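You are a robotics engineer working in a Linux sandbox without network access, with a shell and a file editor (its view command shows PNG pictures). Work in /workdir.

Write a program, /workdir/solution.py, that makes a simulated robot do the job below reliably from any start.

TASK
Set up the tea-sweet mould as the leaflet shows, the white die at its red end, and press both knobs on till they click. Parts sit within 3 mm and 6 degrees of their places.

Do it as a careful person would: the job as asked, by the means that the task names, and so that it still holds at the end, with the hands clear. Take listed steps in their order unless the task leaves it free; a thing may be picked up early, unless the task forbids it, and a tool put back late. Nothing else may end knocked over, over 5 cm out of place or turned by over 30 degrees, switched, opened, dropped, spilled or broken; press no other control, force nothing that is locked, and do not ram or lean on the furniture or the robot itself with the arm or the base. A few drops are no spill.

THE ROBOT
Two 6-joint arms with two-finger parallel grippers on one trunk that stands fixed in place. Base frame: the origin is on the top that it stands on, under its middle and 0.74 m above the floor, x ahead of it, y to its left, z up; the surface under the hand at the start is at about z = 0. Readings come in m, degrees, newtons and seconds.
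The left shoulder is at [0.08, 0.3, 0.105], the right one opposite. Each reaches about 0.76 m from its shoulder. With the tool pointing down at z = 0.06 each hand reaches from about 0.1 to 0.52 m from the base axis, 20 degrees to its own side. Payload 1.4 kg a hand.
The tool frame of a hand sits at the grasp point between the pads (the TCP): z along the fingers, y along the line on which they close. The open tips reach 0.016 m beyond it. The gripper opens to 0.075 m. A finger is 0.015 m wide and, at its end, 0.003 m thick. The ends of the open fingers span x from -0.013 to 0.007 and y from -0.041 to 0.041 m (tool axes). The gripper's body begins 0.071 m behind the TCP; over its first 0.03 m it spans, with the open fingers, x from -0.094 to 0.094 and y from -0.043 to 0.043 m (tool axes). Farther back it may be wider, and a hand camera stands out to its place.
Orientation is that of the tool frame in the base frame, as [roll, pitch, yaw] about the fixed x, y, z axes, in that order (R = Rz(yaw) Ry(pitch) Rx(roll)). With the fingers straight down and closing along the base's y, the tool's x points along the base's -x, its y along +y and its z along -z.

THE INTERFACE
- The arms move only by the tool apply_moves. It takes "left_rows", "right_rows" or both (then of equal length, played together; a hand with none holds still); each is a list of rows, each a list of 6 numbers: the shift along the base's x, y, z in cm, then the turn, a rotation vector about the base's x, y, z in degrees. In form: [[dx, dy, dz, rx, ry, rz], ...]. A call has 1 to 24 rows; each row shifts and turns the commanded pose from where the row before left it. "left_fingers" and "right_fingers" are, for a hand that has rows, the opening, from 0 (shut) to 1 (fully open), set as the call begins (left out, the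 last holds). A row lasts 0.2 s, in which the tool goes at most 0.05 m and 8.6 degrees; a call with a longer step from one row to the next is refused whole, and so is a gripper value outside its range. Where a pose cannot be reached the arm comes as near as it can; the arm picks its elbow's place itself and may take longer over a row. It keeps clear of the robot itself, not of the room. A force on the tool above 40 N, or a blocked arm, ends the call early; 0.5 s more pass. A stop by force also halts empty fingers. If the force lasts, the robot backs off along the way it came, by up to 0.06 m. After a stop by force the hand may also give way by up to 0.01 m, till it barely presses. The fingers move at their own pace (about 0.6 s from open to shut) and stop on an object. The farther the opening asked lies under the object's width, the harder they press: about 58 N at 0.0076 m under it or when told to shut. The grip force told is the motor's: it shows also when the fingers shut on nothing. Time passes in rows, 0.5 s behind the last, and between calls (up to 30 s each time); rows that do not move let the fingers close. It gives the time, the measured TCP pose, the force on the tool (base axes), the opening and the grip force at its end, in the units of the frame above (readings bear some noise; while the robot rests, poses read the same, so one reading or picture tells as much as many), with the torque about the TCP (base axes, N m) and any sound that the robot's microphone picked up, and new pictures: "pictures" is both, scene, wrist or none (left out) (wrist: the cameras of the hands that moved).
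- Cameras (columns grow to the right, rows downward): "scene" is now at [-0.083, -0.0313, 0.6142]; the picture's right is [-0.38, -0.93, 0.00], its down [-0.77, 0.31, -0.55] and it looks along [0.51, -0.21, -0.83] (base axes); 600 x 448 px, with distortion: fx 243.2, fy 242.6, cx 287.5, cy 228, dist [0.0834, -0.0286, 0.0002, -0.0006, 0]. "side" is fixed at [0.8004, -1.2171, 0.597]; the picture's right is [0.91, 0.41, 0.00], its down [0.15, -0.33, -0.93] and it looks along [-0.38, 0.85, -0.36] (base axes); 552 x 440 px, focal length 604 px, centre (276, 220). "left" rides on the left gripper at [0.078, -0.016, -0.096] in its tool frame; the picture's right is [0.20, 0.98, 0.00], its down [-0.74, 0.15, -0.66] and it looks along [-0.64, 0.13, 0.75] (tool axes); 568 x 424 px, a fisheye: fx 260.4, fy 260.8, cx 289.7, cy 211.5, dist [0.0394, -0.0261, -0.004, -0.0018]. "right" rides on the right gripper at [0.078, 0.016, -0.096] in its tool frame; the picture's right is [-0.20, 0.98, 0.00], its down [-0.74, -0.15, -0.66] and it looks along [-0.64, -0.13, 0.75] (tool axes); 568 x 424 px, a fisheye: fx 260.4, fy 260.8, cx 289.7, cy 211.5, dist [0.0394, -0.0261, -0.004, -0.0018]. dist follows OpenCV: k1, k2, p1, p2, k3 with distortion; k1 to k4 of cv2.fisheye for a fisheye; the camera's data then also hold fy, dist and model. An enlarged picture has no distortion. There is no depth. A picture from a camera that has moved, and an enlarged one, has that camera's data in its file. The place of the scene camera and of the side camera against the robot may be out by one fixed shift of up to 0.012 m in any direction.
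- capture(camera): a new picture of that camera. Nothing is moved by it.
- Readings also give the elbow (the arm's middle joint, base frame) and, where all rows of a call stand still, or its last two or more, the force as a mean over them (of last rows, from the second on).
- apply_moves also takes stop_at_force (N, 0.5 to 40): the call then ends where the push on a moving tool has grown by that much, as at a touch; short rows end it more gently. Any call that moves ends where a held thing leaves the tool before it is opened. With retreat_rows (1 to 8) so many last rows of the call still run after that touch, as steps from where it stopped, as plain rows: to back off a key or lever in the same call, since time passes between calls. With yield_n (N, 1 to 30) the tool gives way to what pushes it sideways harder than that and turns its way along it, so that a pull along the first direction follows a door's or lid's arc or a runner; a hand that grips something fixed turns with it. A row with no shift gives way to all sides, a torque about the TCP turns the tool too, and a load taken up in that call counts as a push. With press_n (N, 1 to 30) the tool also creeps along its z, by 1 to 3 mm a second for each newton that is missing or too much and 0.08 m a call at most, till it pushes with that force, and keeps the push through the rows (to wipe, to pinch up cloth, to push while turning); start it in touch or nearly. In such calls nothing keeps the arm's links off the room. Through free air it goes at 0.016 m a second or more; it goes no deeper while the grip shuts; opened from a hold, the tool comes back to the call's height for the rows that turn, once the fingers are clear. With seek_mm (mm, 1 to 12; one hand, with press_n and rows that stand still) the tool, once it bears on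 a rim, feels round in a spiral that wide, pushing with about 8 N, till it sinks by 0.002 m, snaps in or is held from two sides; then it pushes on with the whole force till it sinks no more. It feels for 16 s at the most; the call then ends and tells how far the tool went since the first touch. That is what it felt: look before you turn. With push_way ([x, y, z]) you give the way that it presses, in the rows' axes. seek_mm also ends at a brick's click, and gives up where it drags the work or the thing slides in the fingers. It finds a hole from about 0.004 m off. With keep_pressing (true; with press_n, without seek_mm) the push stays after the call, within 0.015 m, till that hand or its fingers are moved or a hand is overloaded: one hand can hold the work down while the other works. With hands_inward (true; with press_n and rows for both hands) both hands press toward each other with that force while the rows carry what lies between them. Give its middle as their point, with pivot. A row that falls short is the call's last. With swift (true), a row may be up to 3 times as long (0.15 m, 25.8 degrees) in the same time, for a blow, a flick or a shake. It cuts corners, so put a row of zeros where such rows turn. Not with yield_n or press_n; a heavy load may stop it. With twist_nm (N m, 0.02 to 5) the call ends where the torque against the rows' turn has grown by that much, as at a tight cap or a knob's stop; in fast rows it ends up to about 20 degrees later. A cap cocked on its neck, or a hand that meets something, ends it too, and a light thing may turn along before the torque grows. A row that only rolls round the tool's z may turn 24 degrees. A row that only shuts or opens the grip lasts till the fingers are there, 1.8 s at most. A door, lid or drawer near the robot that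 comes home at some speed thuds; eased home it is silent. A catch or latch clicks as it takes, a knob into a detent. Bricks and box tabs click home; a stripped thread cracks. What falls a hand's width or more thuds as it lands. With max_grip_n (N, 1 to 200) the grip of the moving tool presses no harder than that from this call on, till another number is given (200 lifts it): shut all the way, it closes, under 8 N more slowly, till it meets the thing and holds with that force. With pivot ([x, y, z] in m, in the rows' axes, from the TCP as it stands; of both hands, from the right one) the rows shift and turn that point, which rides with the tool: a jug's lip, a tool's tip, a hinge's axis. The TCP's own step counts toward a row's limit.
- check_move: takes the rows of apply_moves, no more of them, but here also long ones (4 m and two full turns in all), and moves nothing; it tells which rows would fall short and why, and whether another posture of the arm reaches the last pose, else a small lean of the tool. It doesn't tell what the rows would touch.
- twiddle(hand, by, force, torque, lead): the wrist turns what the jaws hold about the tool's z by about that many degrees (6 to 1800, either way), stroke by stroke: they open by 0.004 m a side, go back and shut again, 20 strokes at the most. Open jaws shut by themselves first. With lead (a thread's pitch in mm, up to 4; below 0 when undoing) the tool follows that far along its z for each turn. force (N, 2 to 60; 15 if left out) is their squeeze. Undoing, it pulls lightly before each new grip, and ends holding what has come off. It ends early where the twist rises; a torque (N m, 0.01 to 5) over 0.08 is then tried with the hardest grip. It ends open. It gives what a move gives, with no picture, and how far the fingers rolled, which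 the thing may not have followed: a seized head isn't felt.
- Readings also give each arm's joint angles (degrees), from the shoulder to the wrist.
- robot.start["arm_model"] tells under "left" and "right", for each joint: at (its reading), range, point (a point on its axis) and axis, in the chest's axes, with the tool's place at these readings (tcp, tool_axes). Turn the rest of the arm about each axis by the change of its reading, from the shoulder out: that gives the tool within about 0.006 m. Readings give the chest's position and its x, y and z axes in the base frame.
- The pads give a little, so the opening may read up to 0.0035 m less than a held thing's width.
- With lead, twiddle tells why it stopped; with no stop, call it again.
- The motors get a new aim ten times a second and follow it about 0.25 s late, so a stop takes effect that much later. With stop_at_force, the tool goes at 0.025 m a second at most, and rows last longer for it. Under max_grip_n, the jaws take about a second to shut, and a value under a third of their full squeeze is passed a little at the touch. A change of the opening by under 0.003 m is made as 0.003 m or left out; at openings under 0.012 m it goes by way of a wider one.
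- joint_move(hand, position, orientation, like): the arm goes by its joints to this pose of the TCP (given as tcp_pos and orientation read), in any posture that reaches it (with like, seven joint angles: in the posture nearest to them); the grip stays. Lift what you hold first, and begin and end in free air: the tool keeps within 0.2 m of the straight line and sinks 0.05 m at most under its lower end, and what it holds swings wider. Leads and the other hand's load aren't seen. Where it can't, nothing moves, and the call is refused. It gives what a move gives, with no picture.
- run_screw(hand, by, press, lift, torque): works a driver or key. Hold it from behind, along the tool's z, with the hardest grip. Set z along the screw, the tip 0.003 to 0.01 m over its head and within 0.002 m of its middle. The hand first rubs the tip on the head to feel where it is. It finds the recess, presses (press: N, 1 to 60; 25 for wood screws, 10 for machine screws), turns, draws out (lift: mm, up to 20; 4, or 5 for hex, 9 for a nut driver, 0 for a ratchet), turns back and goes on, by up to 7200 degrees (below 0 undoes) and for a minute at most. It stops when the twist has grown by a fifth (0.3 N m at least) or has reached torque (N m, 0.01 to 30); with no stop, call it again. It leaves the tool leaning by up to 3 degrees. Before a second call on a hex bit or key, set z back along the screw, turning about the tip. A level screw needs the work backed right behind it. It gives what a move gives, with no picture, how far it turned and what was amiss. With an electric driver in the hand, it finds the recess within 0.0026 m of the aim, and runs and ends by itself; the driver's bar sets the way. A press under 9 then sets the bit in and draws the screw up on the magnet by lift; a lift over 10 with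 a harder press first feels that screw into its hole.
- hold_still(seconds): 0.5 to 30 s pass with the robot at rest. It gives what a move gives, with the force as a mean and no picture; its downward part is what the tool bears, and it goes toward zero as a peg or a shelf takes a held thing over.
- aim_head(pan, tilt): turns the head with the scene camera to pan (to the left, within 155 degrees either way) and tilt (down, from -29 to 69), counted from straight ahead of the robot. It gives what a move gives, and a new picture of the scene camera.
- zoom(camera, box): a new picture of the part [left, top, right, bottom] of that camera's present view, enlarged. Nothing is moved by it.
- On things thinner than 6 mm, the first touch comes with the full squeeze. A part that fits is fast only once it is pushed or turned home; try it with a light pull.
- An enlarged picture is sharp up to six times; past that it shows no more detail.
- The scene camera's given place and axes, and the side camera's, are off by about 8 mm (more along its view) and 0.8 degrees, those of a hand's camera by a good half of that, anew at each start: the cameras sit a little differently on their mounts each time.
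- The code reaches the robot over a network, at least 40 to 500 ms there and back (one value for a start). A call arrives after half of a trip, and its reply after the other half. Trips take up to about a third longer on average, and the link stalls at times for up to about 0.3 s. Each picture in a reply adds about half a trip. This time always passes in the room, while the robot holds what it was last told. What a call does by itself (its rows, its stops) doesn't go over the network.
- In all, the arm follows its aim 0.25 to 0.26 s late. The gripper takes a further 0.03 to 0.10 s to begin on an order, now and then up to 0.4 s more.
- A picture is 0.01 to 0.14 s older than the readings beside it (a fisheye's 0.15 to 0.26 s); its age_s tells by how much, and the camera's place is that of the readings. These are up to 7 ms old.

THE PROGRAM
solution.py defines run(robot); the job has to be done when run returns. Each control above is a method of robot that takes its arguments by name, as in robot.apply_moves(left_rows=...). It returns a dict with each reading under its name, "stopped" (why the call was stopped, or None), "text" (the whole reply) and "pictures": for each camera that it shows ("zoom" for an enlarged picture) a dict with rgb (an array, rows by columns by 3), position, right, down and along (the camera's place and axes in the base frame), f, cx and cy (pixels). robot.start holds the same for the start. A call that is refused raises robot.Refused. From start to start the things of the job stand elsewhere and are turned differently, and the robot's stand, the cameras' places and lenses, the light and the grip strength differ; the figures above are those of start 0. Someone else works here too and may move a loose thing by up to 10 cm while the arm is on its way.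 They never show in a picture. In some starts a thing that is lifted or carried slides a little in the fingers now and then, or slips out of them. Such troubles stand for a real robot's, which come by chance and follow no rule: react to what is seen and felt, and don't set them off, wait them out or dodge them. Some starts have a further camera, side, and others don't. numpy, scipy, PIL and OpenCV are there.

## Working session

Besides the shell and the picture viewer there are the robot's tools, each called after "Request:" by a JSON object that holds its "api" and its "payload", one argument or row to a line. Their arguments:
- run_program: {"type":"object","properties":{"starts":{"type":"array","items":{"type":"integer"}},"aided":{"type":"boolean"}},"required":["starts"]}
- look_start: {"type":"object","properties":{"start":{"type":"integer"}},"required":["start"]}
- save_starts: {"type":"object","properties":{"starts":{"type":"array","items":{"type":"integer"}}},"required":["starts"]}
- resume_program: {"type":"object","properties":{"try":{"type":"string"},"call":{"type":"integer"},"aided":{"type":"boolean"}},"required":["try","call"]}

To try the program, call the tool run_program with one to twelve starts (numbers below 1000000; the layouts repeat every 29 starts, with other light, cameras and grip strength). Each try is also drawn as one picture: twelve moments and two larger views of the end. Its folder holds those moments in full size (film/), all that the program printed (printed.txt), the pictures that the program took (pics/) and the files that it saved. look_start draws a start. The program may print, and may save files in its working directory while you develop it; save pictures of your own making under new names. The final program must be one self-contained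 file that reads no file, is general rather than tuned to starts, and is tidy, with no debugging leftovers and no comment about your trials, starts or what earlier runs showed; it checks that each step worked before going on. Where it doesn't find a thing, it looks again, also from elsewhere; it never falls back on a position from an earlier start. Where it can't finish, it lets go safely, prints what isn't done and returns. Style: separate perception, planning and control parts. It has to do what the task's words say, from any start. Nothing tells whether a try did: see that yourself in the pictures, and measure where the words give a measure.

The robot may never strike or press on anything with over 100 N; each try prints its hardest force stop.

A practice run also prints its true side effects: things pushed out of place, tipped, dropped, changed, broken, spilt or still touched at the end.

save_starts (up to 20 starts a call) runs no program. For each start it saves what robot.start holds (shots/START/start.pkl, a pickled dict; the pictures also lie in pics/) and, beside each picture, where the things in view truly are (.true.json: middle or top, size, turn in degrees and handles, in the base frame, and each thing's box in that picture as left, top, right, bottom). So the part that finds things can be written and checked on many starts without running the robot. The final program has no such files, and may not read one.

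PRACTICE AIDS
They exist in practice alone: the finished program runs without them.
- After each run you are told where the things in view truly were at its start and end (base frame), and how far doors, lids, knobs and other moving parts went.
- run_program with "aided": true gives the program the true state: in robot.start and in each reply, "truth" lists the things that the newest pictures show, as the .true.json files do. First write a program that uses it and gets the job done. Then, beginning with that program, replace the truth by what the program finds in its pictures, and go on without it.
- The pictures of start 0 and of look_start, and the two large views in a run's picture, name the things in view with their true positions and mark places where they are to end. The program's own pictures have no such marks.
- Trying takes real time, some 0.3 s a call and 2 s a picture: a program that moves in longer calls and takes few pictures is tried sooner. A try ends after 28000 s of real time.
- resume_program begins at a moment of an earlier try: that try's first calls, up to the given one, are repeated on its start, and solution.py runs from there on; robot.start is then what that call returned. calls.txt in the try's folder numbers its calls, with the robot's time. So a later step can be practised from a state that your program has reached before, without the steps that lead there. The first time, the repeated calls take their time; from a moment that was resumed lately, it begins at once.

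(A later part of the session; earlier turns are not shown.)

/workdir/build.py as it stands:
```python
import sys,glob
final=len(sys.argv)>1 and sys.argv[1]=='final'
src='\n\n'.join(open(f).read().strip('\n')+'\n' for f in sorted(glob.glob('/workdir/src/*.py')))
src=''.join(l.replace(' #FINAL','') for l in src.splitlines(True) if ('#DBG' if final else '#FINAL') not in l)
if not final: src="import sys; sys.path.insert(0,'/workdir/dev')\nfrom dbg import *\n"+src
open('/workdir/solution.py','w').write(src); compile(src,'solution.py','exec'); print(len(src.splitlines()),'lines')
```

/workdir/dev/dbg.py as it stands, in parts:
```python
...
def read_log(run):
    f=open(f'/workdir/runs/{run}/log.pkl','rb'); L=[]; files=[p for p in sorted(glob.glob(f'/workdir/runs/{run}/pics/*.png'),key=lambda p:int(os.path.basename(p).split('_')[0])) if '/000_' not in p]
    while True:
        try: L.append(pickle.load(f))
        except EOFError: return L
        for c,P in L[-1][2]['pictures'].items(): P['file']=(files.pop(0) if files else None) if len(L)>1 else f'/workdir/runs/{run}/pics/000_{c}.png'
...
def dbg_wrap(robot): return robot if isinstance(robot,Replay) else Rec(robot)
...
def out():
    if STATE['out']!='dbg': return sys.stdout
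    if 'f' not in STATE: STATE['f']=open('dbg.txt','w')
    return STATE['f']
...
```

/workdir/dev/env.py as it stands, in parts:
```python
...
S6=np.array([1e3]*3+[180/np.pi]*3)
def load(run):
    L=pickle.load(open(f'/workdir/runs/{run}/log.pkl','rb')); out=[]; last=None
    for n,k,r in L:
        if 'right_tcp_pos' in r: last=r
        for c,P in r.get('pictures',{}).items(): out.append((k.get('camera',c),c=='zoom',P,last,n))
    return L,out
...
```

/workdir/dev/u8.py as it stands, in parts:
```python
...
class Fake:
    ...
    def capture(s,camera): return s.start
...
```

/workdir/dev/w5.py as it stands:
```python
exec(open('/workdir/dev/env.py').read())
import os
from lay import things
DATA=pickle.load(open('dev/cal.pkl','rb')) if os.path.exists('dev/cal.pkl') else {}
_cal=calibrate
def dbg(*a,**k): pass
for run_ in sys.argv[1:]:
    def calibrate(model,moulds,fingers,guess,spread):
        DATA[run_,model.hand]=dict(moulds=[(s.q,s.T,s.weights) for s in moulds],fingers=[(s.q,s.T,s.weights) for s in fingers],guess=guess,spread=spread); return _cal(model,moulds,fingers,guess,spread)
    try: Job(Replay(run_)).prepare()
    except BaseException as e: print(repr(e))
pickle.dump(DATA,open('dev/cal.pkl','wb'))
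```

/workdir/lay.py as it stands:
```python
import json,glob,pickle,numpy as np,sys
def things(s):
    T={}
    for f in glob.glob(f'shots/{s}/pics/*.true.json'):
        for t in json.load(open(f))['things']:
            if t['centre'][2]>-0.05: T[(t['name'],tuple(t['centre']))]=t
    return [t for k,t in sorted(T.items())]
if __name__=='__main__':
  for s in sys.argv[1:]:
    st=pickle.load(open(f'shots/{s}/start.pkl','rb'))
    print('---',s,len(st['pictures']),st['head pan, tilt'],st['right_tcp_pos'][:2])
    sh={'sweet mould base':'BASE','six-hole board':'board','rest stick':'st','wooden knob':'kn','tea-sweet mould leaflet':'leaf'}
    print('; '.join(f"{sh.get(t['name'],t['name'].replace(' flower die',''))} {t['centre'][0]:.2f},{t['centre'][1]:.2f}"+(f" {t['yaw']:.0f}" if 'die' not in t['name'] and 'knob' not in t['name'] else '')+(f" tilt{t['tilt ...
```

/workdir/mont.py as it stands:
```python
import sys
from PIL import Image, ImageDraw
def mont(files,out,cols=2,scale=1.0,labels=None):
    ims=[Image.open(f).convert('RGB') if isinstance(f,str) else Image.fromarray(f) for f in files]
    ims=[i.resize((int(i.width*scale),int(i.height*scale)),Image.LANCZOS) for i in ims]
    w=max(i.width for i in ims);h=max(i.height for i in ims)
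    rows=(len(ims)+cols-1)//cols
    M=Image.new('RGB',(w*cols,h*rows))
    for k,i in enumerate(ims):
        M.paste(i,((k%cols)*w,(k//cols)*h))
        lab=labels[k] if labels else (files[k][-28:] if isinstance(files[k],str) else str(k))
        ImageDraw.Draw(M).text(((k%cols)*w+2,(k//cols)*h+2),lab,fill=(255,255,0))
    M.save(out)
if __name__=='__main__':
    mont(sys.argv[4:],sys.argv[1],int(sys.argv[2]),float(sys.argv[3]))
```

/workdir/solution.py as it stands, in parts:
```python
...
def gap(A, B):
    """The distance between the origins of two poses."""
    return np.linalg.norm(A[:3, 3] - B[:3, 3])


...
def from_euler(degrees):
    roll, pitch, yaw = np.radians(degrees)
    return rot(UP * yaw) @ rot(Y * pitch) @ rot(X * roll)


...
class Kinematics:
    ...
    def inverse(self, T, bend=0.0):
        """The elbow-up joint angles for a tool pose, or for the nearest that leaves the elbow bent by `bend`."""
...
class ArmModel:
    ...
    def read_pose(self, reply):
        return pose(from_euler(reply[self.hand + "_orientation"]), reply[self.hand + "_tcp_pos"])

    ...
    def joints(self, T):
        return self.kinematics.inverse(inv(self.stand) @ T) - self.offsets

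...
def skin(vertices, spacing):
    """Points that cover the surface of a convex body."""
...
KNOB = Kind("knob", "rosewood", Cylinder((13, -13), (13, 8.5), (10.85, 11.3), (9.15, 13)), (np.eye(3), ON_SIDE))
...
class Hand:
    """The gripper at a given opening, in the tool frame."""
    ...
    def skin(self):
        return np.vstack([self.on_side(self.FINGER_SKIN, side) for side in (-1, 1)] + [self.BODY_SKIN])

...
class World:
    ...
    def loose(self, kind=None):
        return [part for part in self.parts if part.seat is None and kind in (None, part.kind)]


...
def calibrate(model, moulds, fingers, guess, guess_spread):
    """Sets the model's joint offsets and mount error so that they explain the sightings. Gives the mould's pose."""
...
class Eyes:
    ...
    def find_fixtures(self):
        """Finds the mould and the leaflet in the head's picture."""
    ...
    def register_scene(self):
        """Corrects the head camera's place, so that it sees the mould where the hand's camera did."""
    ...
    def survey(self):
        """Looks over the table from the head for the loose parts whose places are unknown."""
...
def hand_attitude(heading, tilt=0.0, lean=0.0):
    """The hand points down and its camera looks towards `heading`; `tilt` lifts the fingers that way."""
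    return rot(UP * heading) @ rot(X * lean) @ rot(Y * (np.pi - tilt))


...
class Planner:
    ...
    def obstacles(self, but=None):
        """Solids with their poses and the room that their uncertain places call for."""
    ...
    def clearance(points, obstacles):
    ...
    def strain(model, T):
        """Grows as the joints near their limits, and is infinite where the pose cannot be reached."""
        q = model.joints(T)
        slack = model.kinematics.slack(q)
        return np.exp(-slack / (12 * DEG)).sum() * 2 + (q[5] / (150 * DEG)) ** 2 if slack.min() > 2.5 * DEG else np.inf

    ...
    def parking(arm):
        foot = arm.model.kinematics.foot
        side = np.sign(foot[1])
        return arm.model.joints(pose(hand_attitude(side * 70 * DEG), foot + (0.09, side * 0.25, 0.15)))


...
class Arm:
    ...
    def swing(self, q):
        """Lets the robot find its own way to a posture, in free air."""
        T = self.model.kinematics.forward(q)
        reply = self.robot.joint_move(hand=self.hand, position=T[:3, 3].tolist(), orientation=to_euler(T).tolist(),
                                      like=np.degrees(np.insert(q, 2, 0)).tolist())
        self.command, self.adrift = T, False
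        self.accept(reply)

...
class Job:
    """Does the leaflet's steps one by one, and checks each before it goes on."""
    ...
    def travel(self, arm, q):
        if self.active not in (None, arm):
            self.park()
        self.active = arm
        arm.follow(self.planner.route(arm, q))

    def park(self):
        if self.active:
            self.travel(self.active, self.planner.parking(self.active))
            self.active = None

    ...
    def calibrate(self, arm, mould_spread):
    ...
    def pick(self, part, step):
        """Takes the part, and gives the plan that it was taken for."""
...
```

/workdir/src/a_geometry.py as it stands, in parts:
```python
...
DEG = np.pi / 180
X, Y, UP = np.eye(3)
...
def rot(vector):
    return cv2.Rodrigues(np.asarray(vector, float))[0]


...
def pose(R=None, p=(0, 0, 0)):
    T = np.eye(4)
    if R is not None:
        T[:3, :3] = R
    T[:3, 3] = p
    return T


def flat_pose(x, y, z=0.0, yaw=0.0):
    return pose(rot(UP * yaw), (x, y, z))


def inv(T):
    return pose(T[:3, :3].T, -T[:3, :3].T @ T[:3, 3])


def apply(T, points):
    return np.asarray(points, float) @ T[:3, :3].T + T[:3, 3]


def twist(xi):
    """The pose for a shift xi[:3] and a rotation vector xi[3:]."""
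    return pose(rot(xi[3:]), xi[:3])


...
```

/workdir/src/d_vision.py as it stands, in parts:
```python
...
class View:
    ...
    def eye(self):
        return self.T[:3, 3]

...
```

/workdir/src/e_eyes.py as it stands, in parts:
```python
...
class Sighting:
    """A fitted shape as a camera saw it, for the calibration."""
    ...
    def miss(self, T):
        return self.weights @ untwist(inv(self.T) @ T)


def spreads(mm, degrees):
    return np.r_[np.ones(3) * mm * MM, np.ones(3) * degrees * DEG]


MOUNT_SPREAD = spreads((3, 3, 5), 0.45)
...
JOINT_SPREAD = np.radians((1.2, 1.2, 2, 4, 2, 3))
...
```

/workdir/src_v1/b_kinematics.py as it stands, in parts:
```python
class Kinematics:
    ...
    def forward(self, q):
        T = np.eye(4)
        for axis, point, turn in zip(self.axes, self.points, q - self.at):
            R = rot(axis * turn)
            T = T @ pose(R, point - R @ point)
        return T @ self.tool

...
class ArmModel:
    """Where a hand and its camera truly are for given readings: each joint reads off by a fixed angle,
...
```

View /workdir/v/a.png

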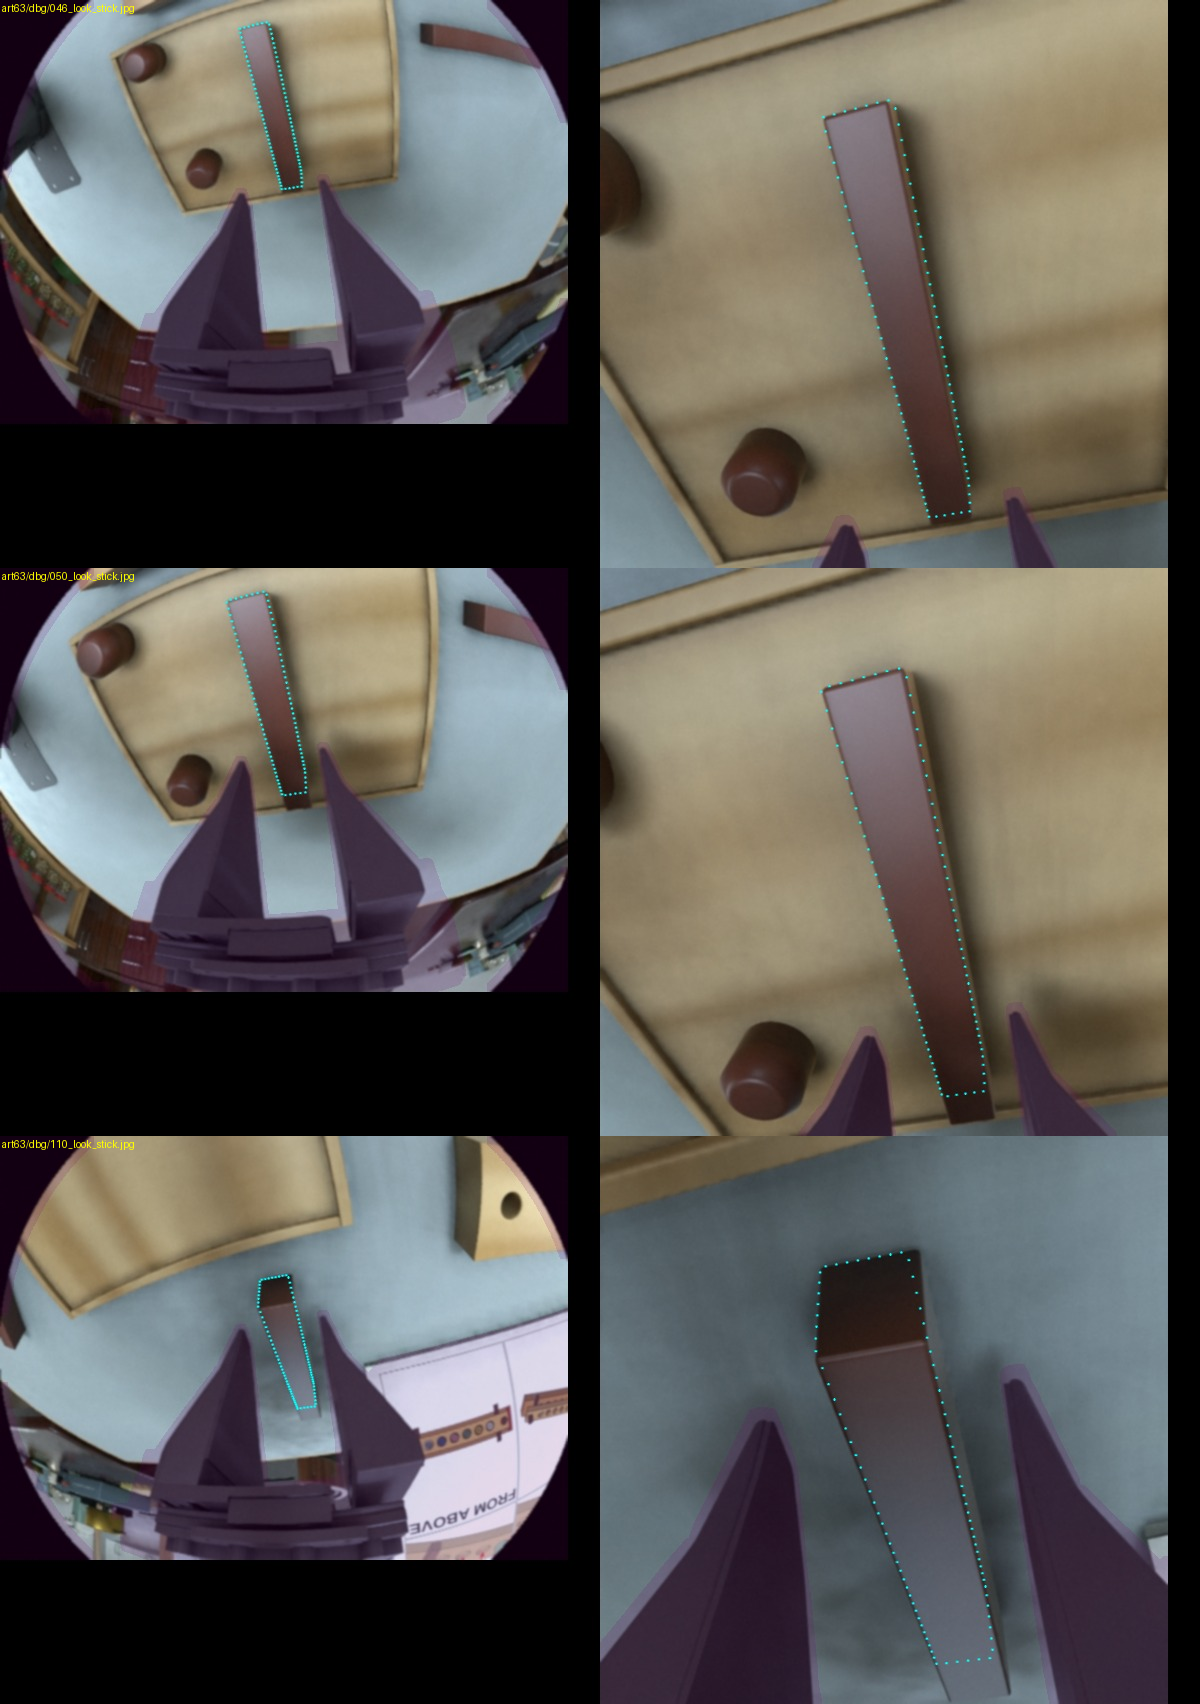

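```bash
cd /workdir; (python dev/w5.py 013_start41 013_start58 013_start60 013_start63 013_start64 013_start65 > v/w5.txt 2>&1; cat v/w5.txt); python - <<'E'
import pickle
st=pickle.load(open('/workdir/shots/0/start.pkl','rb'))
for k,v in st['arm_model']['right'].items(): print(k,v)
print(list(pickle.load(open('/workdir/dev/cal.pkl','rb'))))
E
```

```text
at [-39.9, 5.91, 0.0, 99.92, 74.46, 90.23, -39.65]
range [[-148.0, 173.0], [-88.0, 118.0], [0.0, 0.0], [2.0, 175.0], [-88.0, 88.0], [2.0, 178.0], [-118.0, 118.0]]
point [[0.06, -0.3, -0.0409], [0.0754, -0.3128, 0.0], [0.0754, -0.3128, 0.0], [0.0962, -0.3302, 0.2626], [0.2896, -0.4919, 0.2535], [0.3196, -0.5171, 0.1793], [0.2891, -0.4917, 0.1442]]
axis [[0.0, 0.0, 1.0], [0.6415, 0.7672, 0.0], [0.0, 0.0, 0.0], [0.6415, 0.7672, 0.0], [0.6415, 0.7672, 0.0], [-0.7671, 0.6415, 0.005], [-0.0064, 0.0002, -1.0]]
slides [False, False, False, False, False, False, False]
tcp [0.2442, -0.4915, 0.0135]
tool_axes [[-1.0, 0.0044, 0.0064], [0.0044, 1.0, 0.0002], [-0.0064, 0.0002, -1.0]]
[('012_start0', 'right'), ('012_start0', 'left'), ('012_start41', 'right'), ('012_start41', 'left'), ('012_start32', 'right'), ('012_start32', 'left'), ('013_start41', 'right'), ('013_start41', 'left'), ('013_start58', 'right'), ('013_start58', 'left'), ('013_start60', 'right'), ('013_start60', 'left'), ('013_start63', 'right'), ('013_start63', 'left'), ('013_start64', 'right'), ('013_start64', 'left'), ('013_start65', 'right'), ('013_start65', 'left')]
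```

```bash
cd /workdir; cat > dev/w7.py <<'E'
exec(open('/workdir/dev/env.py').read())
from lay import things
import json,re
DATA=pickle.load(open('dev/cal.pkl','rb'))
TR={'start41':(.285,-.133,-88),'start58':(.27,-.15,-94),'start60':(.271,-.15,-94),'start63':(.277,-.092,-90),'start64':(.279,-.143,-90),'start65':(.278,-.127,-83),'start0':(.27,-.15,-94)}
t=[t for t in things(3) if 'base' in t['name']][0]; TR['start32']=(*t['centre'][:2],t['yaw'])
S=[]
for (run_,hand),d in DATA.items():
    if run_=='012_start41': continue
    x,y,a=TR[run_.split('_')[1]]; m=ArmModel(read_log(run_)[0][2],hand)
    S.append((run_,hand,m,flat_pose(x,y,0,a*DEG),[Sighting(*x) for x in d['moulds']],[Sighting(*x) for x in d['fingers']],d['guess']))
def frames(k,q):
    T=np.eye(4); P=[];A=[]
    for axis,point,turn in zip(k.axes,k.points,q-k.at):
        P.append(apply(T,point)); A.append(T[:3,:3]@axis); R=rot(axis*turn); T=T@pose(R,point-R@point)
    return np.array(P),np.array(A),T@k.tool
def gravity(k,q):
    P,A,T=frames(k,q); hand=apply(T,(-.04,0,-.09))
    masses=[(1,1.3,(P[1]+P[2])/2),(2,.9,(P[2]+P[3])/2),(3,.45,P[4]),(4,.35,P[5]),(5,.8,hand)]
    return np.array([sum(m*np.cross(c-P[j],-9.81*UP)@A[j] for i,m,c in masses if i>=j) for j in range(6)])
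def fit(s,terms,show=True,JS=JOINT_SPREAD):
    run_,hand,m,M,mo,fi,guess=s; k=m.kinematics; G=[gravity(k,x.q) for x in mo]
    sp={'off':JS,'mount':MOUNT_SPREAD,'mould':np.array([.0004,.0004,.35*DEG]),**terms}; idx=np.cumsum([0]+[len(v) for v in sp.values()])
    def un(x): return {n:x[a:b]*v for (n,v),a,b in zip(sp.items(),idx,idx[1:])}
    def res(x):
        p=un(x); Mx=M@flat_pose(p['mould'][0],p['mould'][1],0,p['mould'][2]); mt=m.given_mount@twist(p['mount']); out=[x]
        for z,g in zip(mo,G):
            q=z.q+p['off']+p.get('flex',0)*g+p.get('gain',0)*(z.q-k.at)
            T=twist(p.get('stand',np.zeros(6)))@k.forward(q)@twist(p.get('tool',np.zeros(6)))@mt
            out.append(z.miss(inv(T)@Mx))
        return np.concatenate(out+[z.miss(inv(mt)) for z in fi])
    r=least_squares(res,np.zeros(idx[-1])); p=un(r.x); n=idx[-1]
    if show: print(run_,hand[0],'prior',round((r.fun[:n]**2).sum()),'chi',round((r.fun[n:n+6*len(mo)]**2).sum()),'fi',round((r.fun[n+6*len(mo):]**2).sum()),*[f"{a} {v*(S6 if a in('mount','tool','stand') else 1/DEG if a!='gain' else 100)}" for a,v in p.items() if a!='mould'])
    return (r.fun**2).sum()+np.linalg.slogdet(r.jac.T@r.jac)[1]
if __name__=='__main__':
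  for name,terms in (('none',{}),('flex',{'flex':np.radians([1e-6,.3,.3,1,1,1])}),('tool t',{'tool':spreads(10,1e-4)}),('tool tr',{'tool':spreads(10,3)}),('stand t',{'stand':spreads(10,1e-4)}),('stand tr',{'stand':spreads(10,1)}),('gain',{'gain':np.ones(6)*.02})):
    ev=[fit(s,terms,False) for s in S]; print(name,round(sum(ev)),np.round(ev))
E
python dev/w7.py
```

```text
none 2406 [145. 133. 325. 189. 167. 108. 105. 140. 123. 102. 272. 151. 116.  94. 106. 129.]
flex 2336 [151. 113. 320. 153. 164.  99. 113. 117. 127.  97. 273. 150. 120.  94. 113. 132.]
tool t 2391 [151. 118. 282. 182. 164. 113. 111. 142. 132. 110. 270. 145. 125.  98. 117. 132.]
tool tr 2480 [161. 122. 291. 191. 170. 119. 119. 133. 141. 114. 271. 153. 132. 103. 124. 137.]
stand t 1780 [105. 108. 111. 111. 108.  98.  92. 112. 115. 105. 124. 152. 109.  98. 102. 128.]
stand tr 1650 [100. 100. 104. 115. 101.  96.  96.  97.  98.  92. 111. 134. 100.  95.  99. 112.]
gain 2117 [133. 115. 243. 144. 141.  97. 107. 119. 119. 102. 212. 136. 122.  99. 110. 119.]
```

```bash
cd /workdir; cat > dev/w8.py <<'E'
__name__='x'
exec(open('/workdir/dev/w7.py').read())
for s in S: fit(s,{'stand':spreads(10,1)})
E
python dev/w8.py
```

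```text
012_start0 r prior 8 chi 12 fi 1 off [-0.35  0.02 -1.51  3.7   0.33 -1.2 ] mount [-0.85  2.02  7.36  0.16 -0.14 -0.55] stand [ 7.08  1.38 -9.88 -0.34 -0.55  0.14]
012_start0 l prior 5 chi 20 fi 1 off [ 0.08  0.19 -0.25 -2.39 -1.27 -1.02] mount [ 1.43 -0.93  0.3   0.25 -0.22 -0.04] stand [-9.02  3.98 -3.17  1.02 -0.78  0.46]
012_start32 r prior 9 chi 14 fi 1 off [ 0.26  0.33 -0.57 -3.61 -0.64  5.12] mount [ 0.03 -1.63  3.73  0.26  0.25  0.05] stand [-14.37  -0.96  -4.13  -0.15  -0.94  -0.58]
012_start32 l prior 9 chi 25 fi 3 off [ 1.09 -0.46 -1.25 -2.37  1.41  0.89] mount [-0.25 -3.44 -7.02  0.17 -0.5  -0.16] stand [-12.96   2.91  -3.98  -0.19   0.09  -0.05]
013_start41 r prior 10 chi 12 fi 1 off [-0.54 -0.09  0.26  2.6   0.59 -2.29] mount [-4.3  -2.23 -2.79  0.83  0.05  0.05] stand [ 9.28  3.68 -4.75 -0.53 -0.56  0.15]
013_start41 l prior 8 chi 14 fi 1 off [ 0.12  0.39 -0.32 -0.71 -0.74  2.09] mount [-2.73  5.81 -1.07 -0.53  0.02  0.24] stand [-1.41  6.09 -2.98  0.47 -0.69  0.05]
013_start58 r prior 4 chi 13 fi 0 off [-0.13 -0.24 -0.74  2.91  0.57 -0.43] mount [ 2.24  1.53 -5.49  0.3   0.12  0.24] stand [ 5.4   0.2  -5.02 -0.29 -0.07  0.2 ]
013_start58 l prior 7 chi 16 fi 1 off [ 0.13  0.45 -0.12 -2.24 -1.19 -0.47] mount [-2.39  1.74  2.79 -0.45 -0.08  0.24] stand [-6.86  3.5  -4.66  0.75 -1.4   0.31]
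013_start60 r prior 6 chi 12 fi 1 off [-0.04  0.45  0.27  0.95  1.19  2.02] mount [-2.49 -0.81 -4.71  0.25 -0.45  0.18] stand [ 5.33  0.42 -3.96 -0.19 -1.3   0.26]
013_start60 l prior 8 chi 10 fi 1 off [-0.65  0.89  0.31  0.68 -2.13 -0.43] mount [-0.24  3.46  2.46 -0.2  -0.4  -0.37] stand [ 3.15  2.89 -2.95  0.71 -1.31  0.32]
013_start63 r prior 15 chi 16 fi 1 off [-1.09  0.08 -0.75  4.44 -1.03 -1.84] mount [ 3.98 -5.24  6.44  0.03 -0.25 -0.48] stand [ 14.34   4.22 -10.12  -0.47  -0.73   0.04]
013_start63 l prior 17 chi 39 fi 2 off [-0.43  1.05 -1.03  3.42  0.89 -0.67] mount [ 0.4  -5.43 12.84  0.16 -0.35  0.15] stand [ 9.55 -0.8  -8.42  0.39 -1.39 -0.2 ]
013_start64 r prior 7 chi 14 fi 1 off [-0.13  0.41 -0.81  0.14  0.07 -6.43] mount [ 0.61 -1.3   5.18  0.02  0.02  0.01] stand [-2.02  5.63 -3.4  -0.27 -0.82 -0.14]
013_start64 l prior 11 chi 10 fi 1 off [-0.26  0.5   0.09 -0.13 -0.76 -1.67] mount [  3.62  -2.67 -11.29  -0.51   0.01   0.  ] stand [-1.24  2.97 -0.78  0.9  -0.5   0.27]
013_start65 r prior 4 chi 17 fi 1 off [-0.08  0.18  0.6   1.48  1.04  2.55] mount [ 1.55  0.84  2.98 -0.44  0.14  0.12] stand [ 5.32 -1.51 -0.93 -0.28 -0.6   0.21]
013_start65 l prior 12 chi 23 fi 1 off [ 0.12  0.75 -0.77  2.53  2.37 -4.91] mount [-1.66  3.12  5.93 -0.15 -0.01  0.28] stand [ 4.37 -4.77 -7.77 -0.06 -1.44 -0.35]
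```

```bash
cd /workdir; python build.py; cat >> solution.py <<'E'

def run(robot):
    robot = dbg_wrap(robot)
    job = Job(robot); right, left = job.arms
    for arm in job.arms: arm.swing(job.planner.parking(arm))
    robot.aim_head(pan=-15, tilt=58); job.eyes.find_fixtures()
    job.calibrate(right, (0.02, 0.02, 2 * DEG)); job.park(); job.eyes.register_scene(); job.eyes.survey()
    job.planner.arms = [right]
    part = min([p for p in job.world.loose(KNOB) if p.T is not None], key=lambda p: -gap(p.T, pose(p=right.model.kinematics.foot)))
    job.pick(part, job.steps[-1])
    rng = np.random.default_rng(1); foot = right.model.kinematics.foot; skin = Hand(0.03).skin(); qs = []
    while len(qs) < 44:
        a, r, z = rng.uniform(-80, 60) * DEG, rng.uniform(0.17, 0.66), rng.uniform(0.12, 0.26)
        T = pose(rot(UP * a) @ rot(-Y * rng.uniform(-20, 55) * DEG) @ hand_attitude(rng.uniform(-110, 110) * DEG, 0, rng.uniform(-20, 20) * DEG), foot + (r * np.cos(a), r * np.sin(a), z))
        if job.planner.strain(right.model, T) < 4 and job.planner.clearance(apply(T, skin), job.planner.obstacles()) > 0.03 and apply(T, skin)[:, 2].min() > 0.1:
            qs.append(right.model.joints(T))
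    for q in qs:
        try:
            job.travel(right, q); robot.capture(camera="right")
        except Exception as e: print(e)
E
cat > dev/k1.py <<'E'
__name__='x'
exec(open('/workdir/dev/w7.py').read())
for run in sys.argv[1:]:
    L=read_log(run); m=ArmModel(L[0][2],'right'); k=m.kinematics; cmd=None; R=[]
    for n,kw,r in L[1:]:
        if 'refused' in r: continue
        if n=='joint_move' and kw['hand']=='right': cmd=pose(from_euler(kw['orientation']),kw['position'])
        elif n=='apply_moves' and 'right_rows' in kw and cmd is not None:
            for row in np.array(kw['right_rows']): cmd=pose(rot(row[3:]*DEG)@cmd[:3,:3],cmd[:3,3]+row[:3]/100)
            if 'press_n' in kw or r['stopped']: cmd=None
        else: continue
        if cmd is None: continue
        T=m.read_pose(r); q=k.inverse(T); P,A,_=frames(k,q); J=np.c_[np.cross(A,T[:3,3]-P),A]
        R.append(np.r_[q-k.inverse(cmd),J@np.r_[r['right_contact_force'],r['right_torque']],gravity(k,q)])
    R=np.array(R)
    print(run,len(R))
    for j in range(6):
        A=np.c_[R[:,j],R[:,12+j],np.ones(len(R))]; c=np.linalg.lstsq(A,R[:,6+j],rcond=None)[0]; print(' ',j,c,'rms',(A@c-R[:,6+j]).std().round(3),'dq',R[:,j].std()/DEG)
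E
python dev/k1.py 013_start58 013_start60
```

```text
1805 lines
013_start58 185
  0 [ 7.56  0.   -0.  ] rms 0.211 dq 0.24433019218182736
  1 [73.12  0.   -0.18] rms 0.802 dq 2.2125396649687334
  2 [77.68  0.52 -2.72] rms 1.014 dq 1.5081347947353874
  3 [ 7.26  0.23 -0.08] rms 0.736 dq 2.5263256004085
  4 [-0.06  0.16 -0.01] rms 0.112 dq 0.2847263491218585
  5 [3.89 2.78 0.  ] rms 0.067 dq 0.2740016689852033
013_start60 123
  0 [23.  0. -0.] rms 0.194 dq 0.2040995278029981
  1 [-15.39   0.01   0.05] rms 0.499 dq 0.41781546466559194
  2 [79.83 -0.12  0.85] rms 0.804 dq 0.4341558874607899
  3 [-31.94   0.3   -0.08] rms 0.687 dq 0.3163011030338465
  4 [-1.15 -0.05 -0.01] rms 0.12 dq 0.2238734356793204
  5 [ 4.93  4.81 -0.  ] rms 0.092 dq 0.30966897138034283
```

Request:
{"api": "run_program", "payload": {
  "starts": [32,63,64,0],
  "aided": true
}}

```text
start 32: the program ran to its end; ended at 333 s after 146 calls; force stops 0; side effects: mould knob is still touched; picture: runs/014_start32/film.png
truly, at the start (base frame, m): sweet mould base middle [0.358, -0.185, 0.038], turned -44.0 degrees; rest stick middle [0.628, -0.193, 0.011], turned -136.0 degrees; rest stick middle [0.618, -0.349, 0.018], turned 42.0 degrees; white flower die middle [0.221, 0.048, 0.027], turned -45.0 degrees; yellow flower die middle [0.132, 0.049, 0.027], turned -45.0 degrees; green flower die middle [0.372, 0.056, 0.02], turned -142.0 degrees; pink flower die middle [0.177, 0.004, 0.027], turned -45.0 degrees; blue flower die middle [0.339, 0.141, 0.02], turned 132.0 degrees; black flower die middle [0.175, 0.093, 0.027], turned -45.0 degrees; six-hole board middle [0.444, -0.12, 0.01], turned -50.0 degrees; wooden knob middle [0.358, -0.487, 0.013], turned -152.0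 degrees; wooden knob middle [0.591, -0.416, 0.02], turned -48.0 degrees; fittings tray middle [0.611, -0.356, 0.006], turned -48.0 degrees; tea-sweet mould leaflet middle [0.597, 0.05, 0.133], turned -43.0 degrees; die tray middle [0.198, 0.071, 0.006], turned -45.0 degrees
truly, at the end (base frame, m): sweet mould base middle [0.358, -0.185, 0.038], turned -44.0 degrees; rest stick middle [0.628, -0.193, 0.011], turned -136.0 degrees; rest stick middle [0.618, -0.349, 0.018], turned 42.0 degrees; white flower die middle [0.221, 0.048, 0.027], turned -45.0 degrees; yellow flower die middle [0.132, 0.049, 0.027], turned -45.0 degrees; green flower die middle [0.372, 0.056, 0.02], turned -142.0 degrees; pink flower die middle [0.177, 0.004, 0.027], turned -45.0 degrees; blue flower die middle [0.339, 0.141, 0.02], turned 132.0 degrees; black flower die middle [0.175, 0.093, 0.027], turned -45.0 degrees; six-hole board middle [0.444, -0.12, 0.01], turned -50.0 degrees; wooden knob middle [0.358, -0.487, 0.013], turned -152.0 degrees; wooden knob middle [0.568, -0.663, 0.252], turned -112.0 degrees; fittings tray middle [0.611, -0.356, 0.006], turned -48.0 degrees

start 63: the program ran to its end; ended at 295 s after 142 calls; force stops 0; side effects: mould knob is still touched; picture: runs/014_start63/film.png
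truly, at the start (base frame, m): sweet mould base middle [0.277, -0.092, 0.038], turned -90.0 degrees; rest stick middle [0.486, -0.339, 0.011], turned 87.0 degrees; rest stick middle [0.313, -0.379, 0.018], turned 0.0 degrees; white flower die middle [0.359, 0.178, 0.027], turned -87.0 degrees; yellow flower die middle [0.294, 0.239, 0.027], turned -87.0 degrees; green flower die middle [0.421, 0.181, 0.027], turned -87.0 degrees; pink flower die middle [0.163, 0.092, 0.02], turned 110.0 degrees; blue flower die middle [0.418, 0.245, 0.027], turned -87.0 degrees; black flower die middle [0.356, 0.242, 0.027], turned -87.0 degrees; six-hole board middle [0.387, -0.07, 0.01], turned -87.0 degrees; wooden knob middle [0.234, -0.318, 0.02], turned 37.0 degrees; wooden knob middle [0.249, -0.411, 0.02], turned -90.0 degrees; die tray middle [0.358, 0.21, 0.006], turned -87.0 degrees; fittings tray middle [0.303, -0.379, 0.006], turned -90.0 degrees; tea-sweet mould leaflet middle [0.592, -0.08, 0.133], turned -86.0 degrees
truly, at the end (base frame, m): sweet mould base middle [0.277, -0.092, 0.038], turned -90.0 degrees; rest stick middle [0.486, -0.339, 0.011], turned 87.0 degrees; rest stick middle [0.313, -0.379, 0.018], turned 0.0 degrees; white flower die middle [0.359, 0.178, 0.027], turned -87.0 degrees; yellow flower die middle [0.294, 0.239, 0.027], turned -87.0 degrees; green flower die middle [0.421, 0.181, 0.027], turned -87.0 degrees; pink flower die middle [0.163, 0.092, 0.02], turned 110.0 degrees; blue flower die middle [0.418, 0.245, 0.027], turned -87.0 degrees; black flower die middle [0.356, 0.242, 0.027], turned -87.0 degrees; six-hole board middle [0.387, -0.07, 0.01], turned -87.0 degrees; wooden knob middle [0.234, -0.318, 0.02], turned 37.0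 degrees; wooden knob middle [0.543, -0.493, 0.167], turned -73.0 degrees; fittings tray middle [0.303, -0.379, 0.006], turned -90.0 degrees; die tray middle [0.358, 0.21, 0.006], turned -87.0 degrees; tea-sweet mould leaflet middle [0.592, -0.08, 0.133], turned -86.0 degrees

start 64: the program ran to its end; ended at 327 s after 144 calls; force stops 0; side effects: mould knob is still touched; picture: runs/014_start64/film.png
truly, at the start (base frame, m): sweet mould base middle [0.279, -0.143, 0.038], turned -90.0 degrees; rest stick middle [0.41, -0.444, 0.018], turned -2.0 degrees; rest stick middle [0.355, -0.443, 0.018], turned -2.0 degrees; white flower die middle [0.33, 0.13, 0.027], turned -91.0 degrees; yellow flower die middle [0.268, 0.195, 0.027], turned -91.0 degrees; green flower die middle [0.392, 0.13, 0.027], turned -91.0 degrees; pink flower die middle [0.18, 0.049, 0.02], turned 10.0 degrees; blue flower die middle [0.392, 0.194, 0.027], turned -91.0 degrees; black flower die middle [0.33, 0.194, 0.027], turned -91.0 degrees; six-hole board middle [0.412, -0.137, 0.01], turned -83.0 degrees; wooden knob middle [0.278, -0.381, 0.02], turned -26.0 degrees; wooden knob middle [0.289, -0.473, 0.02], turned -92.0 degrees; die tray middle [0.33, 0.162, 0.006], turned -91.0 degrees; fittings tray middle [0.345, -0.442, 0.006], turned -92.0 degrees; tea-sweet mould leaflet middle [0.582, -0.134, 0.133], turned -89.0 degrees
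truly, at the end (base frame, m): sweet mould base middle [0.279, -0.143, 0.038], turned -90.0 degrees; rest stick middle [0.41, -0.444, 0.018], turned -2.0 degrees; rest stick middle [0.355, -0.443, 0.018], turned -2.0 degrees; white flower die middle [0.33, 0.13, 0.027], turned -91.0 degrees; yellow flower die middle [0.268, 0.195, 0.027], turned -91.0 degrees; green flower die middle [0.392, 0.13, 0.027], turned -91.0 degrees; pink flower die middle [0.18, 0.049, 0.02], turned 10.0 degrees; blue flower die middle [0.392, 0.194, 0.027], turned -91.0 degrees; black flower die middle [0.33, 0.194, 0.027], turned -91.0 degrees; six-hole board middle [0.412, -0.137, 0.01], turned -83.0 degrees; wooden knob middle [0.278, -0.382, 0.02], turned -26.0 degrees; wooden knob middle [0.583, -0.652, 0.254], turned -172.0 degrees; fittings tray middle [0.345, -0.442, 0.006], turned -92.0 degrees; die tray middle [0.33, 0.162, 0.006], turned -91.0 degrees

start 0: the program ran to its end; ended at 294 s after 143 calls; force stops 0; side effects: mould knob is still touched; picture: runs/014_start0/film.png
truly, at the start (base frame, m): sweet mould base middle [0.27, -0.15, 0.038], turned -94.0 degrees; rest stick middle [0.519, -0.445, 0.011], turned -50.0 degrees; rest stick middle [0.339, -0.449, 0.018], turned 2.0 degrees; white flower die middle [0.337, 0.134, 0.027], turned -91.0 degrees; yellow flower die middle [0.276, 0.199, 0.027], turned -91.0 degrees; green flower die middle [0.467, 0.05, 0.02], turned -44.0 degrees; pink flower die middle [0.275, 0.135, 0.027], turned -91.0 degrees; blue flower die middle [0.4, 0.197, 0.027], turned -91.0 degrees; black flower die middle [0.338, 0.198, 0.027], turned -91.0 degrees; six-hole board middle [0.37, -0.143, 0.01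], turned -90.0 degrees; wooden knob middle [0.273, -0.42, 0.02], turned -88.0 degrees; wooden knob middle [0.275, -0.484, 0.02], turned -88.0 degrees; fittings tray middle [0.329, -0.449, 0.006], turned -88.0 degrees; die tray middle [0.337, 0.166, 0.006], turned -91.0 degrees
truly, at the end (base frame, m): sweet mould base middle [0.27, -0.15, 0.038], turned -94.0 degrees; rest stick middle [0.519, -0.445, 0.011], turned -50.0 degrees; rest stick middle [0.339, -0.449, 0.018], turned 2.0 degrees; white flower die middle [0.337, 0.134, 0.027], turned -91.0 degrees; yellow flower die middle [0.276, 0.199, 0.027], turned -91.0 degrees; green flower die middle [0.467, 0.05, 0.02], turned -44.0 degrees; pink flower die middle [0.275, 0.135, 0.027], turned -91.0 degrees; blue flower die middle [0.4, 0.197, 0.027], turned -91.0 degrees; black flower die middle [0.338, 0.198, 0.027], turned -91.0 degrees; six-hole board middle [0.37, -0.143, 0.01], turned -90.0 degrees; wooden knob middle [0.273, -0.42, 0.02], turned -88.0 degrees; wooden knob middle [0.534, -0.494, 0.161], turned -25.0 degrees; fittings tray middle [0.329, -0.449, 0.006], turned -88.0 degrees; tea-sweet mould leaflet middle [0.622, -0.144, 0.133], turned -90.0 degrees
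```

```bash
cd /workdir; cat > dev/w9.py <<'E'
__name__='x'
exec(open('/workdir/dev/w7.py').read())
D={}
for run in ('014_start32','014_start63','014_start64','014_start0'):
    L=read_log(run); m=ArmModel(L[0][2],'right'); last=None; rows=[]; gripped=False
    for n,kw,r in L:
        if 'right_tcp_pos' in r: last=r
        if kw.get('right_fingers')==0: gripped=True
        if n=='capture' and gripped:
            tr=r['truth']; tr=tr['things'] if isinstance(tr,dict) else tr
            ks=[t for t in tr if 'knob' in t['name'] and t['centre'][2]>.06]
            if ks: rows.append((m.kinematics.inverse(m.read_pose(last)),np.array(ks[0]['centre']),ks[0]['yaw'],ks[0]['tilt']))
    D[run]=(m,rows); print(run,len(rows))
def fit2(run,terms,show=True):
    m,rows=D[run]; k=m.kinematics; G=[gravity(k,r[0]) for r in rows]
    sp={'off':np.radians([2,2,2,4,3,4]),'grip':np.array([.002,.0005,.01,.5,.5,.5]),**terms}; idx=np.cumsum([0]+[len(v) for v in sp.values()])
    def un(x): return {n:x[a:b]*v for (n,v),a,b in zip(sp.items(),idx,idx[1:])}
    def res(x):
        p=un(x); out=[]
        for (q0,c,yaw,tilt),g in zip(rows,G):
            q=q0+p['off']+p.get('flex',0)*g+p.get('gain',0)*(q0-k.at)
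            T=twist(p.get('stand',np.zeros(6)))@k.forward(q)@twist(p.get('tool',np.zeros(6)))
            T[:3,3]+=rot(UP*q[0])@p.get('radial',np.zeros(3))
            T=T@twist(p['grip'])
            out.append(np.r_[(T[:3,3]-c)/.0006,(np.degrees(np.arccos(-T[2,2]))-tilt)/.5])
        return np.concatenate([x]+out)
    r=least_squares(res,np.zeros(idx[-1])); p=un(r.x); n=idx[-1]; e=r.fun[n:].reshape(-1,4)*(.6,.6,.6,.5)
    if show: print(' ',run,'prior',round((r.fun[:n]**2).sum()),'rms',e.std(0),*[f"{a} {v*(S6 if a in('grip','tool','stand') else 1000 if a=='radial' else 1/DEG if a!='gain' else 100)}" for a,v in p.items()])
    return (r.fun**2).sum()+np.linalg.slogdet(r.jac.T@r.jac)[1]
FL={'flex':np.radians([1e-6,.3,.3,1,1,1])}
for name,terms in (('none',{}),('flex',FL),('stand t',{'stand':spreads(10,1e-4)}),('stand tr',{'stand':spreads(10,1)}),('radial',{'radial':np.ones(3)*.01}),('radial+flex',{'radial':np.ones(3)*.01,**FL}),('stand t+flex',{'stand':spreads(10,1e-4),**FL}),('tool t',{'tool':spreads(10,1e-4)}),('tool t+flex',{'tool':spreads(10,1e-4),**FL})):
    print(name); ev=[fit2(s,terms) for s in D]; print(round(sum(ev)),np.round(ev))
E
python dev/w9.py
```

```text
014_start32 44
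014_start63 44
014_start64 44
014_start0 44
none
  014_start32 prior 5 rms [4.86 8.11 3.92 1.15] off [-0.89 -0.8   1.05 -2.92  1.2   3.9 ] grip [-2.53  0.08  0.13 -2.38 29.48  0.  ]
  014_start63 prior 4 rms [3.68 5.36 2.53 0.5 ] off [-0.04  0.61  0.32  1.94 -1.98 -0.24] grip [ 3.44 -0.    7.2   0.83 11.39  0.  ]
  014_start64 prior 7 rms [2.48 2.86 2.12 0.65] off [-0.26  0.11  0.06  0.36 -0.67 -8.26] grip [ 2.74 -0.16  3.65 -0.06 11.16  0.  ]
  014_start0 prior 5 rms [1.95 3.08 1.39 0.35] off [ 0.48  0.59 -0.18  1.56  0.18  0.43] grip [ 4.1   0.01  7.52  0.48 10.52 -0.  ]
39335 [22028. 10179.  3986.  3142.]
flex
  014_start32 prior 109 rms [4.89 8.18 3.09 1.38] off [-0.74 -1.02 12.56 -5.28  1.47  3.63] grip [-3.38  0.08 -2.68 -2.88 29.3   0.  ] flex [-0.    0.08 -1.89  2.12 -4.03 -1.2 ]
  014_start63 prior 25 rms [3.6  5.58 1.94 0.59] off [-0.13  1.23 -4.33  2.93 -2.09 -0.2 ] grip [ 4.06 -0.    9.44  0.94 11.08  0.  ] flex [-0.   -0.09  0.65 -0.22  2.92 -0.07]
  014_start64 prior 11 rms [2.51 3.06 1.64 0.59] off [-0.24 -0.67  2.75 -0.06 -0.64 -8.33] grip [ 2.59 -0.16  3.22 -0.12 11.27  0.  ] flex [ 0.    0.08 -0.37 -0.02  0.87 -0.5 ]
  014_start0 prior 14 rms [1.91 3.17 1.14 0.39] off [ 0.44  0.59 -2.35  1.89  0.09  0.37] grip [ 4.43  0.01  9.59  0.51 10.37 -0.  ] flex [ 0.   -0.02  0.3   0.12  2.28 -0.02]
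36906 [20481.  9658.  3733.  3035.]
stand t
  014_start32 prior 9 rms [0.96 0.75 1.7  0.55] off [-0.29  0.19 -0.47 -4.25 -0.56  4.99] grip [ 0.97  0.1   5.39 -0.33 29.89  0.  ] stand [-20.49  -1.92  -0.89  -0.    -0.    -0.  ]
  014_start63 prior 4 rms [0.66 0.69 1.23 0.5 ] off [-0.7  -0.08  0.49  3.21 -1.1  -1.63] grip [ 1.74 -0.03  3.5   0.13 10.94  0.  ] stand [13.64  2.69 -4.08  0.   -0.    0.  ]
  014_start64 prior 7 rms [0.75 0.71 1.35 0.52] off [-0.43  0.6  -0.86 -0.13  0.02 -6.84] grip [ 3.23 -0.13  4.33 -0.17 11.94 -0.  ] stand [-4.41  6.82 -3.    0.   -0.   -0.  ]
  014_start0 prior 4 rms [0.69 0.64 0.86 0.33] off [ 0.15  0.22 -0.59  2.65  0.56 -0.53] grip [ 3.15 -0.01  4.85  0.12 10.34 -0.  ] stand [ 7.45  0.86 -5.16  0.   -0.    0.  ]
2016 [709. 453. 522. 333.]
stand tr
  014_start32 prior 9 rms [0.89 0.65 0.82 0.47] off [ 0.39  1.05 -0.57 -4.07 -0.6   4.82] grip [ 1.37  0.1   4.88 -0.28 29.59 -0.  ] stand [-14.31  -2.57  -4.53  -0.42  -0.92  -0.68]
  014_start63 prior 6 rms [0.54 0.58 0.42 0.35] off [-1.17  0.63  0.5   3.36 -1.07 -1.59] grip [ 1.9  -0.03  3.16  0.3  10.86 -0.  ] stand [14.39  1.7  -6.42 -0.16 -1.04  0.47]
  014_start64 prior 8 rms [0.61 0.63 0.41 0.4 ] off [-0.34  1.18 -0.88  0.03  0.07 -6.81] grip [ 3.2  -0.13  3.99  0.01 11.74 -0.  ] stand [-1.24  7.09 -3.75  0.07 -0.89 -0.08]
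  014_start0 prior 5 rms [0.66 0.6  0.42 0.3 ] off [-0.19  0.61 -0.58  2.74  0.59 -0.49] grip [ 3.19 -0.01  4.68  0.22 10.25 -0.  ] stand [ 7.49  0.41 -6.08 -0.03 -0.59  0.35]
1191 [402. 251. 275. 264.]
radial
  014_start32 prior 13 rms [4.9  8.56 2.03 0.72] off [-0.39  0.6  -1.88 -3.78  0.36  4.38] grip [-4.28  0.1   3.37 -1.34 30.05 -0.  ] radial [-17.21  -5.8   -9.36]
  014_start63 prior 7 rms [3.56 5.73 1.61 0.49] off [-0.32 -0.21  1.41  2.64 -1.55 -0.7 ] grip [ 4.3  -0.01  5.54  0.56 10.7  -0.  ] radial [8.84 3.32 2.06]
  014_start64 prior 8 rms [2.64 2.98 1.46 0.51] off [-0.51  0.65 -1.27  0.33 -0.43 -8.74] grip [ 2.35 -0.17  4.06 -0.31 11.79 -0.  ] radial [-5.64  2.72 -4.77]
  014_start0 prior 6 rms [1.86 3.26 1.   0.33] off [ 0.33  0.2  -0.08  2.22  0.38  0.07] grip [ 4.52  0.    6.1   0.33 10.26 -0.  ] radial [ 4.46  1.76 -1.6 ]
35356 [19362.  9484.  3516.  2993.]
radial+flex
  014_start32 prior 37 rms [5.08 8.3  2.17 0.83] off [-0.38  1.79 -0.73 -5.92  0.4   4.48] grip [-4.23  0.1  12.44 -1.24 30.25  0.  ] radial [-24.81  -5.59  -0.28] flex [ 0.   -0.07 -0.31  2.38  3.31 -0.94]
  014_start63 prior 9 rms [3.62 5.68 1.64 0.47] off [-0.34 -0.39  0.44  2.86 -1.57 -0.66] grip [ 4.35 -0.01  6.08  0.57 10.76  0.  ] radial [8.43 3.29 2.09] flex [ 0.    0.01  0.17 -0.31  1.1  -0.12]
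  014_start64 prior 18 rms [2.56 3.03 1.38 0.54] off [-0.54  0.92 -2.2   0.06 -0.48 -8.65] grip [ 2.51 -0.17  6.92 -0.25 11.67 -0.  ] radial [-8.5   2.67 -2.22] flex [ 0.   -0.01  0.13  0.1   2.96 -0.42]
  014_start0 prior 7 rms [1.9  3.23 0.99 0.32] off [ 0.32 -0.08 -0.31  2.26  0.37  0.07] grip [ 4.56  0.    6.47  0.32 10.29  0.  ] radial [ 4.66  1.8  -1.3 ] flex [-0.    0.02  0.07 -0.13  0.65 -0.08]
34923 [18999.  9470.  3455.  2999.]
stand t+flex
  014_start32 prior 9 rms [0.95 0.74 1.69 0.56] off [-0.29  0.3  -0.11 -4.29 -0.56  4.98] grip [ 0.98  0.1   5.33 -0.34 29.88  0.  ] stand [-20.49  -1.92  -0.61  -0.    -0.    -0.  ] flex [ 0.   -0.01 -0.06  0.09  0.02 -0.14]
  014_start63 prior 6 rms [0.63 0.66 1.21 0.48] off [-0.7  -0.69  0.1   2.87 -1.09 -1.64] grip [ 1.74 -0.03  5.55  0.11 10.97  0.  ] stand [13.64  2.72 -2.68  0.   -0.    0.  ] flex [ 0.    0.04  0.11  0.21  1.17 -0.06]
  014_start64 prior 8 rms [0.73 0.71 1.31 0.5 ] off [-0.43 -0.04 -1.09 -0.37  0.02 -6.83] grip [ 3.18 -0.13  5.63 -0.19 12.05  0.  ] stand [-4.35  6.83 -2.13  0.   -0.   -0.  ] flex [ 0.    0.04  0.1  -0.    0.7  -0.19]
  014_start0 prior 5 rms [0.7  0.63 0.82 0.32] off [ 0.16 -0.28 -0.46  2.36  0.57 -0.55] grip [ 3.13 -0.01  6.17  0.1  10.36  0.  ] stand [ 7.5   0.86 -3.9   0.   -0.    0.  ] flex [-0.    0.03  0.03  0.13  0.8  -0.07]
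2039 [725. 455. 519. 339.]
tool t
  014_start32 prior 3 rms [4.86 8.11 3.92 1.15] off [-0.89 -0.8   1.05 -2.91  1.21  0.33] grip [-0.1   0.01  0.06 -4.21 29.27 -0.  ] tool [-2.52  2.66  0.07 -0.   -0.    0.  ]
  014_start63 prior 1 rms [3.68 5.36 2.53 0.5 ] off [-0.04  0.61  0.32  1.94 -1.98 -0.03] grip [ 0.13 -0.    3.6   0.88 11.39  0.  ] tool [ 3.32 -0.18  3.6  -0.    0.   -0.  ]
  014_start64 prior 1 rms [2.48 2.86 2.12 0.65] off [-0.26  0.11  0.06  0.36 -0.67 -0.77] grip [ 0.09 -0.02  1.82  1.4  11.07  0.  ] tool [ 2.25 -6.25  1.82  0.   -0.    0.  ]
  014_start0 prior 1 rms [1.95 3.08 1.39 0.35] off [ 0.48  0.59 -0.18  1.56  0.18  0.04] grip [ 0.16  0.    3.76  0.41 10.52  0.  ] tool [ 3.96  0.34  3.76  0.   -0.   -0.  ]
39344 [22032. 10182.  3987.  3144.]
tool t+flex
  014_start32 prior 105 rms [4.89 8.19 3.09 1.38] off [-0.74 -1.02 12.57 -5.28  1.48  0.3 ] grip [-0.13  0.01 -1.34 -4.58 29.08 -0.  ] tool [-3.33  2.44 -1.34  0.    0.    0.  ] flex [-0.    0.08 -1.89  2.12 -4.04 -1.2 ]
  014_start63 prior 20 rms [3.6  5.58 1.94 0.59] off [-0.13  1.23 -4.33  2.93 -2.09 -0.02] grip [ 0.16 -0.    4.73  0.97 11.08 -0.  ] tool [ 3.91 -0.15  4.72  0.   -0.    0.  ] flex [-0.   -0.09  0.65 -0.22  2.94 -0.07]
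  014_start64 prior 5 rms [2.51 3.06 1.64 0.59] off [-0.24 -0.67  2.75 -0.06 -0.64 -0.78] grip [ 0.08 -0.02  1.61  1.37 11.19  0.  ] tool [ 2.1  -6.28  1.61 -0.   -0.   -0.  ] flex [ 0.    0.08 -0.37 -0.02  0.88 -0.5 ]
  014_start0 prior 9 rms [1.91 3.17 1.15 0.39] off [ 0.44  0.59 -2.36  1.89  0.09  0.04] grip [ 0.17  0.    4.8   0.45 10.37 -0.  ] tool [ 4.28  0.29  4.8   0.   -0.    0.  ] flex [ 0.   -0.02  0.3   0.12  2.29 -0.01]
36913 [20484.  9659.  3733.  3036.]
```

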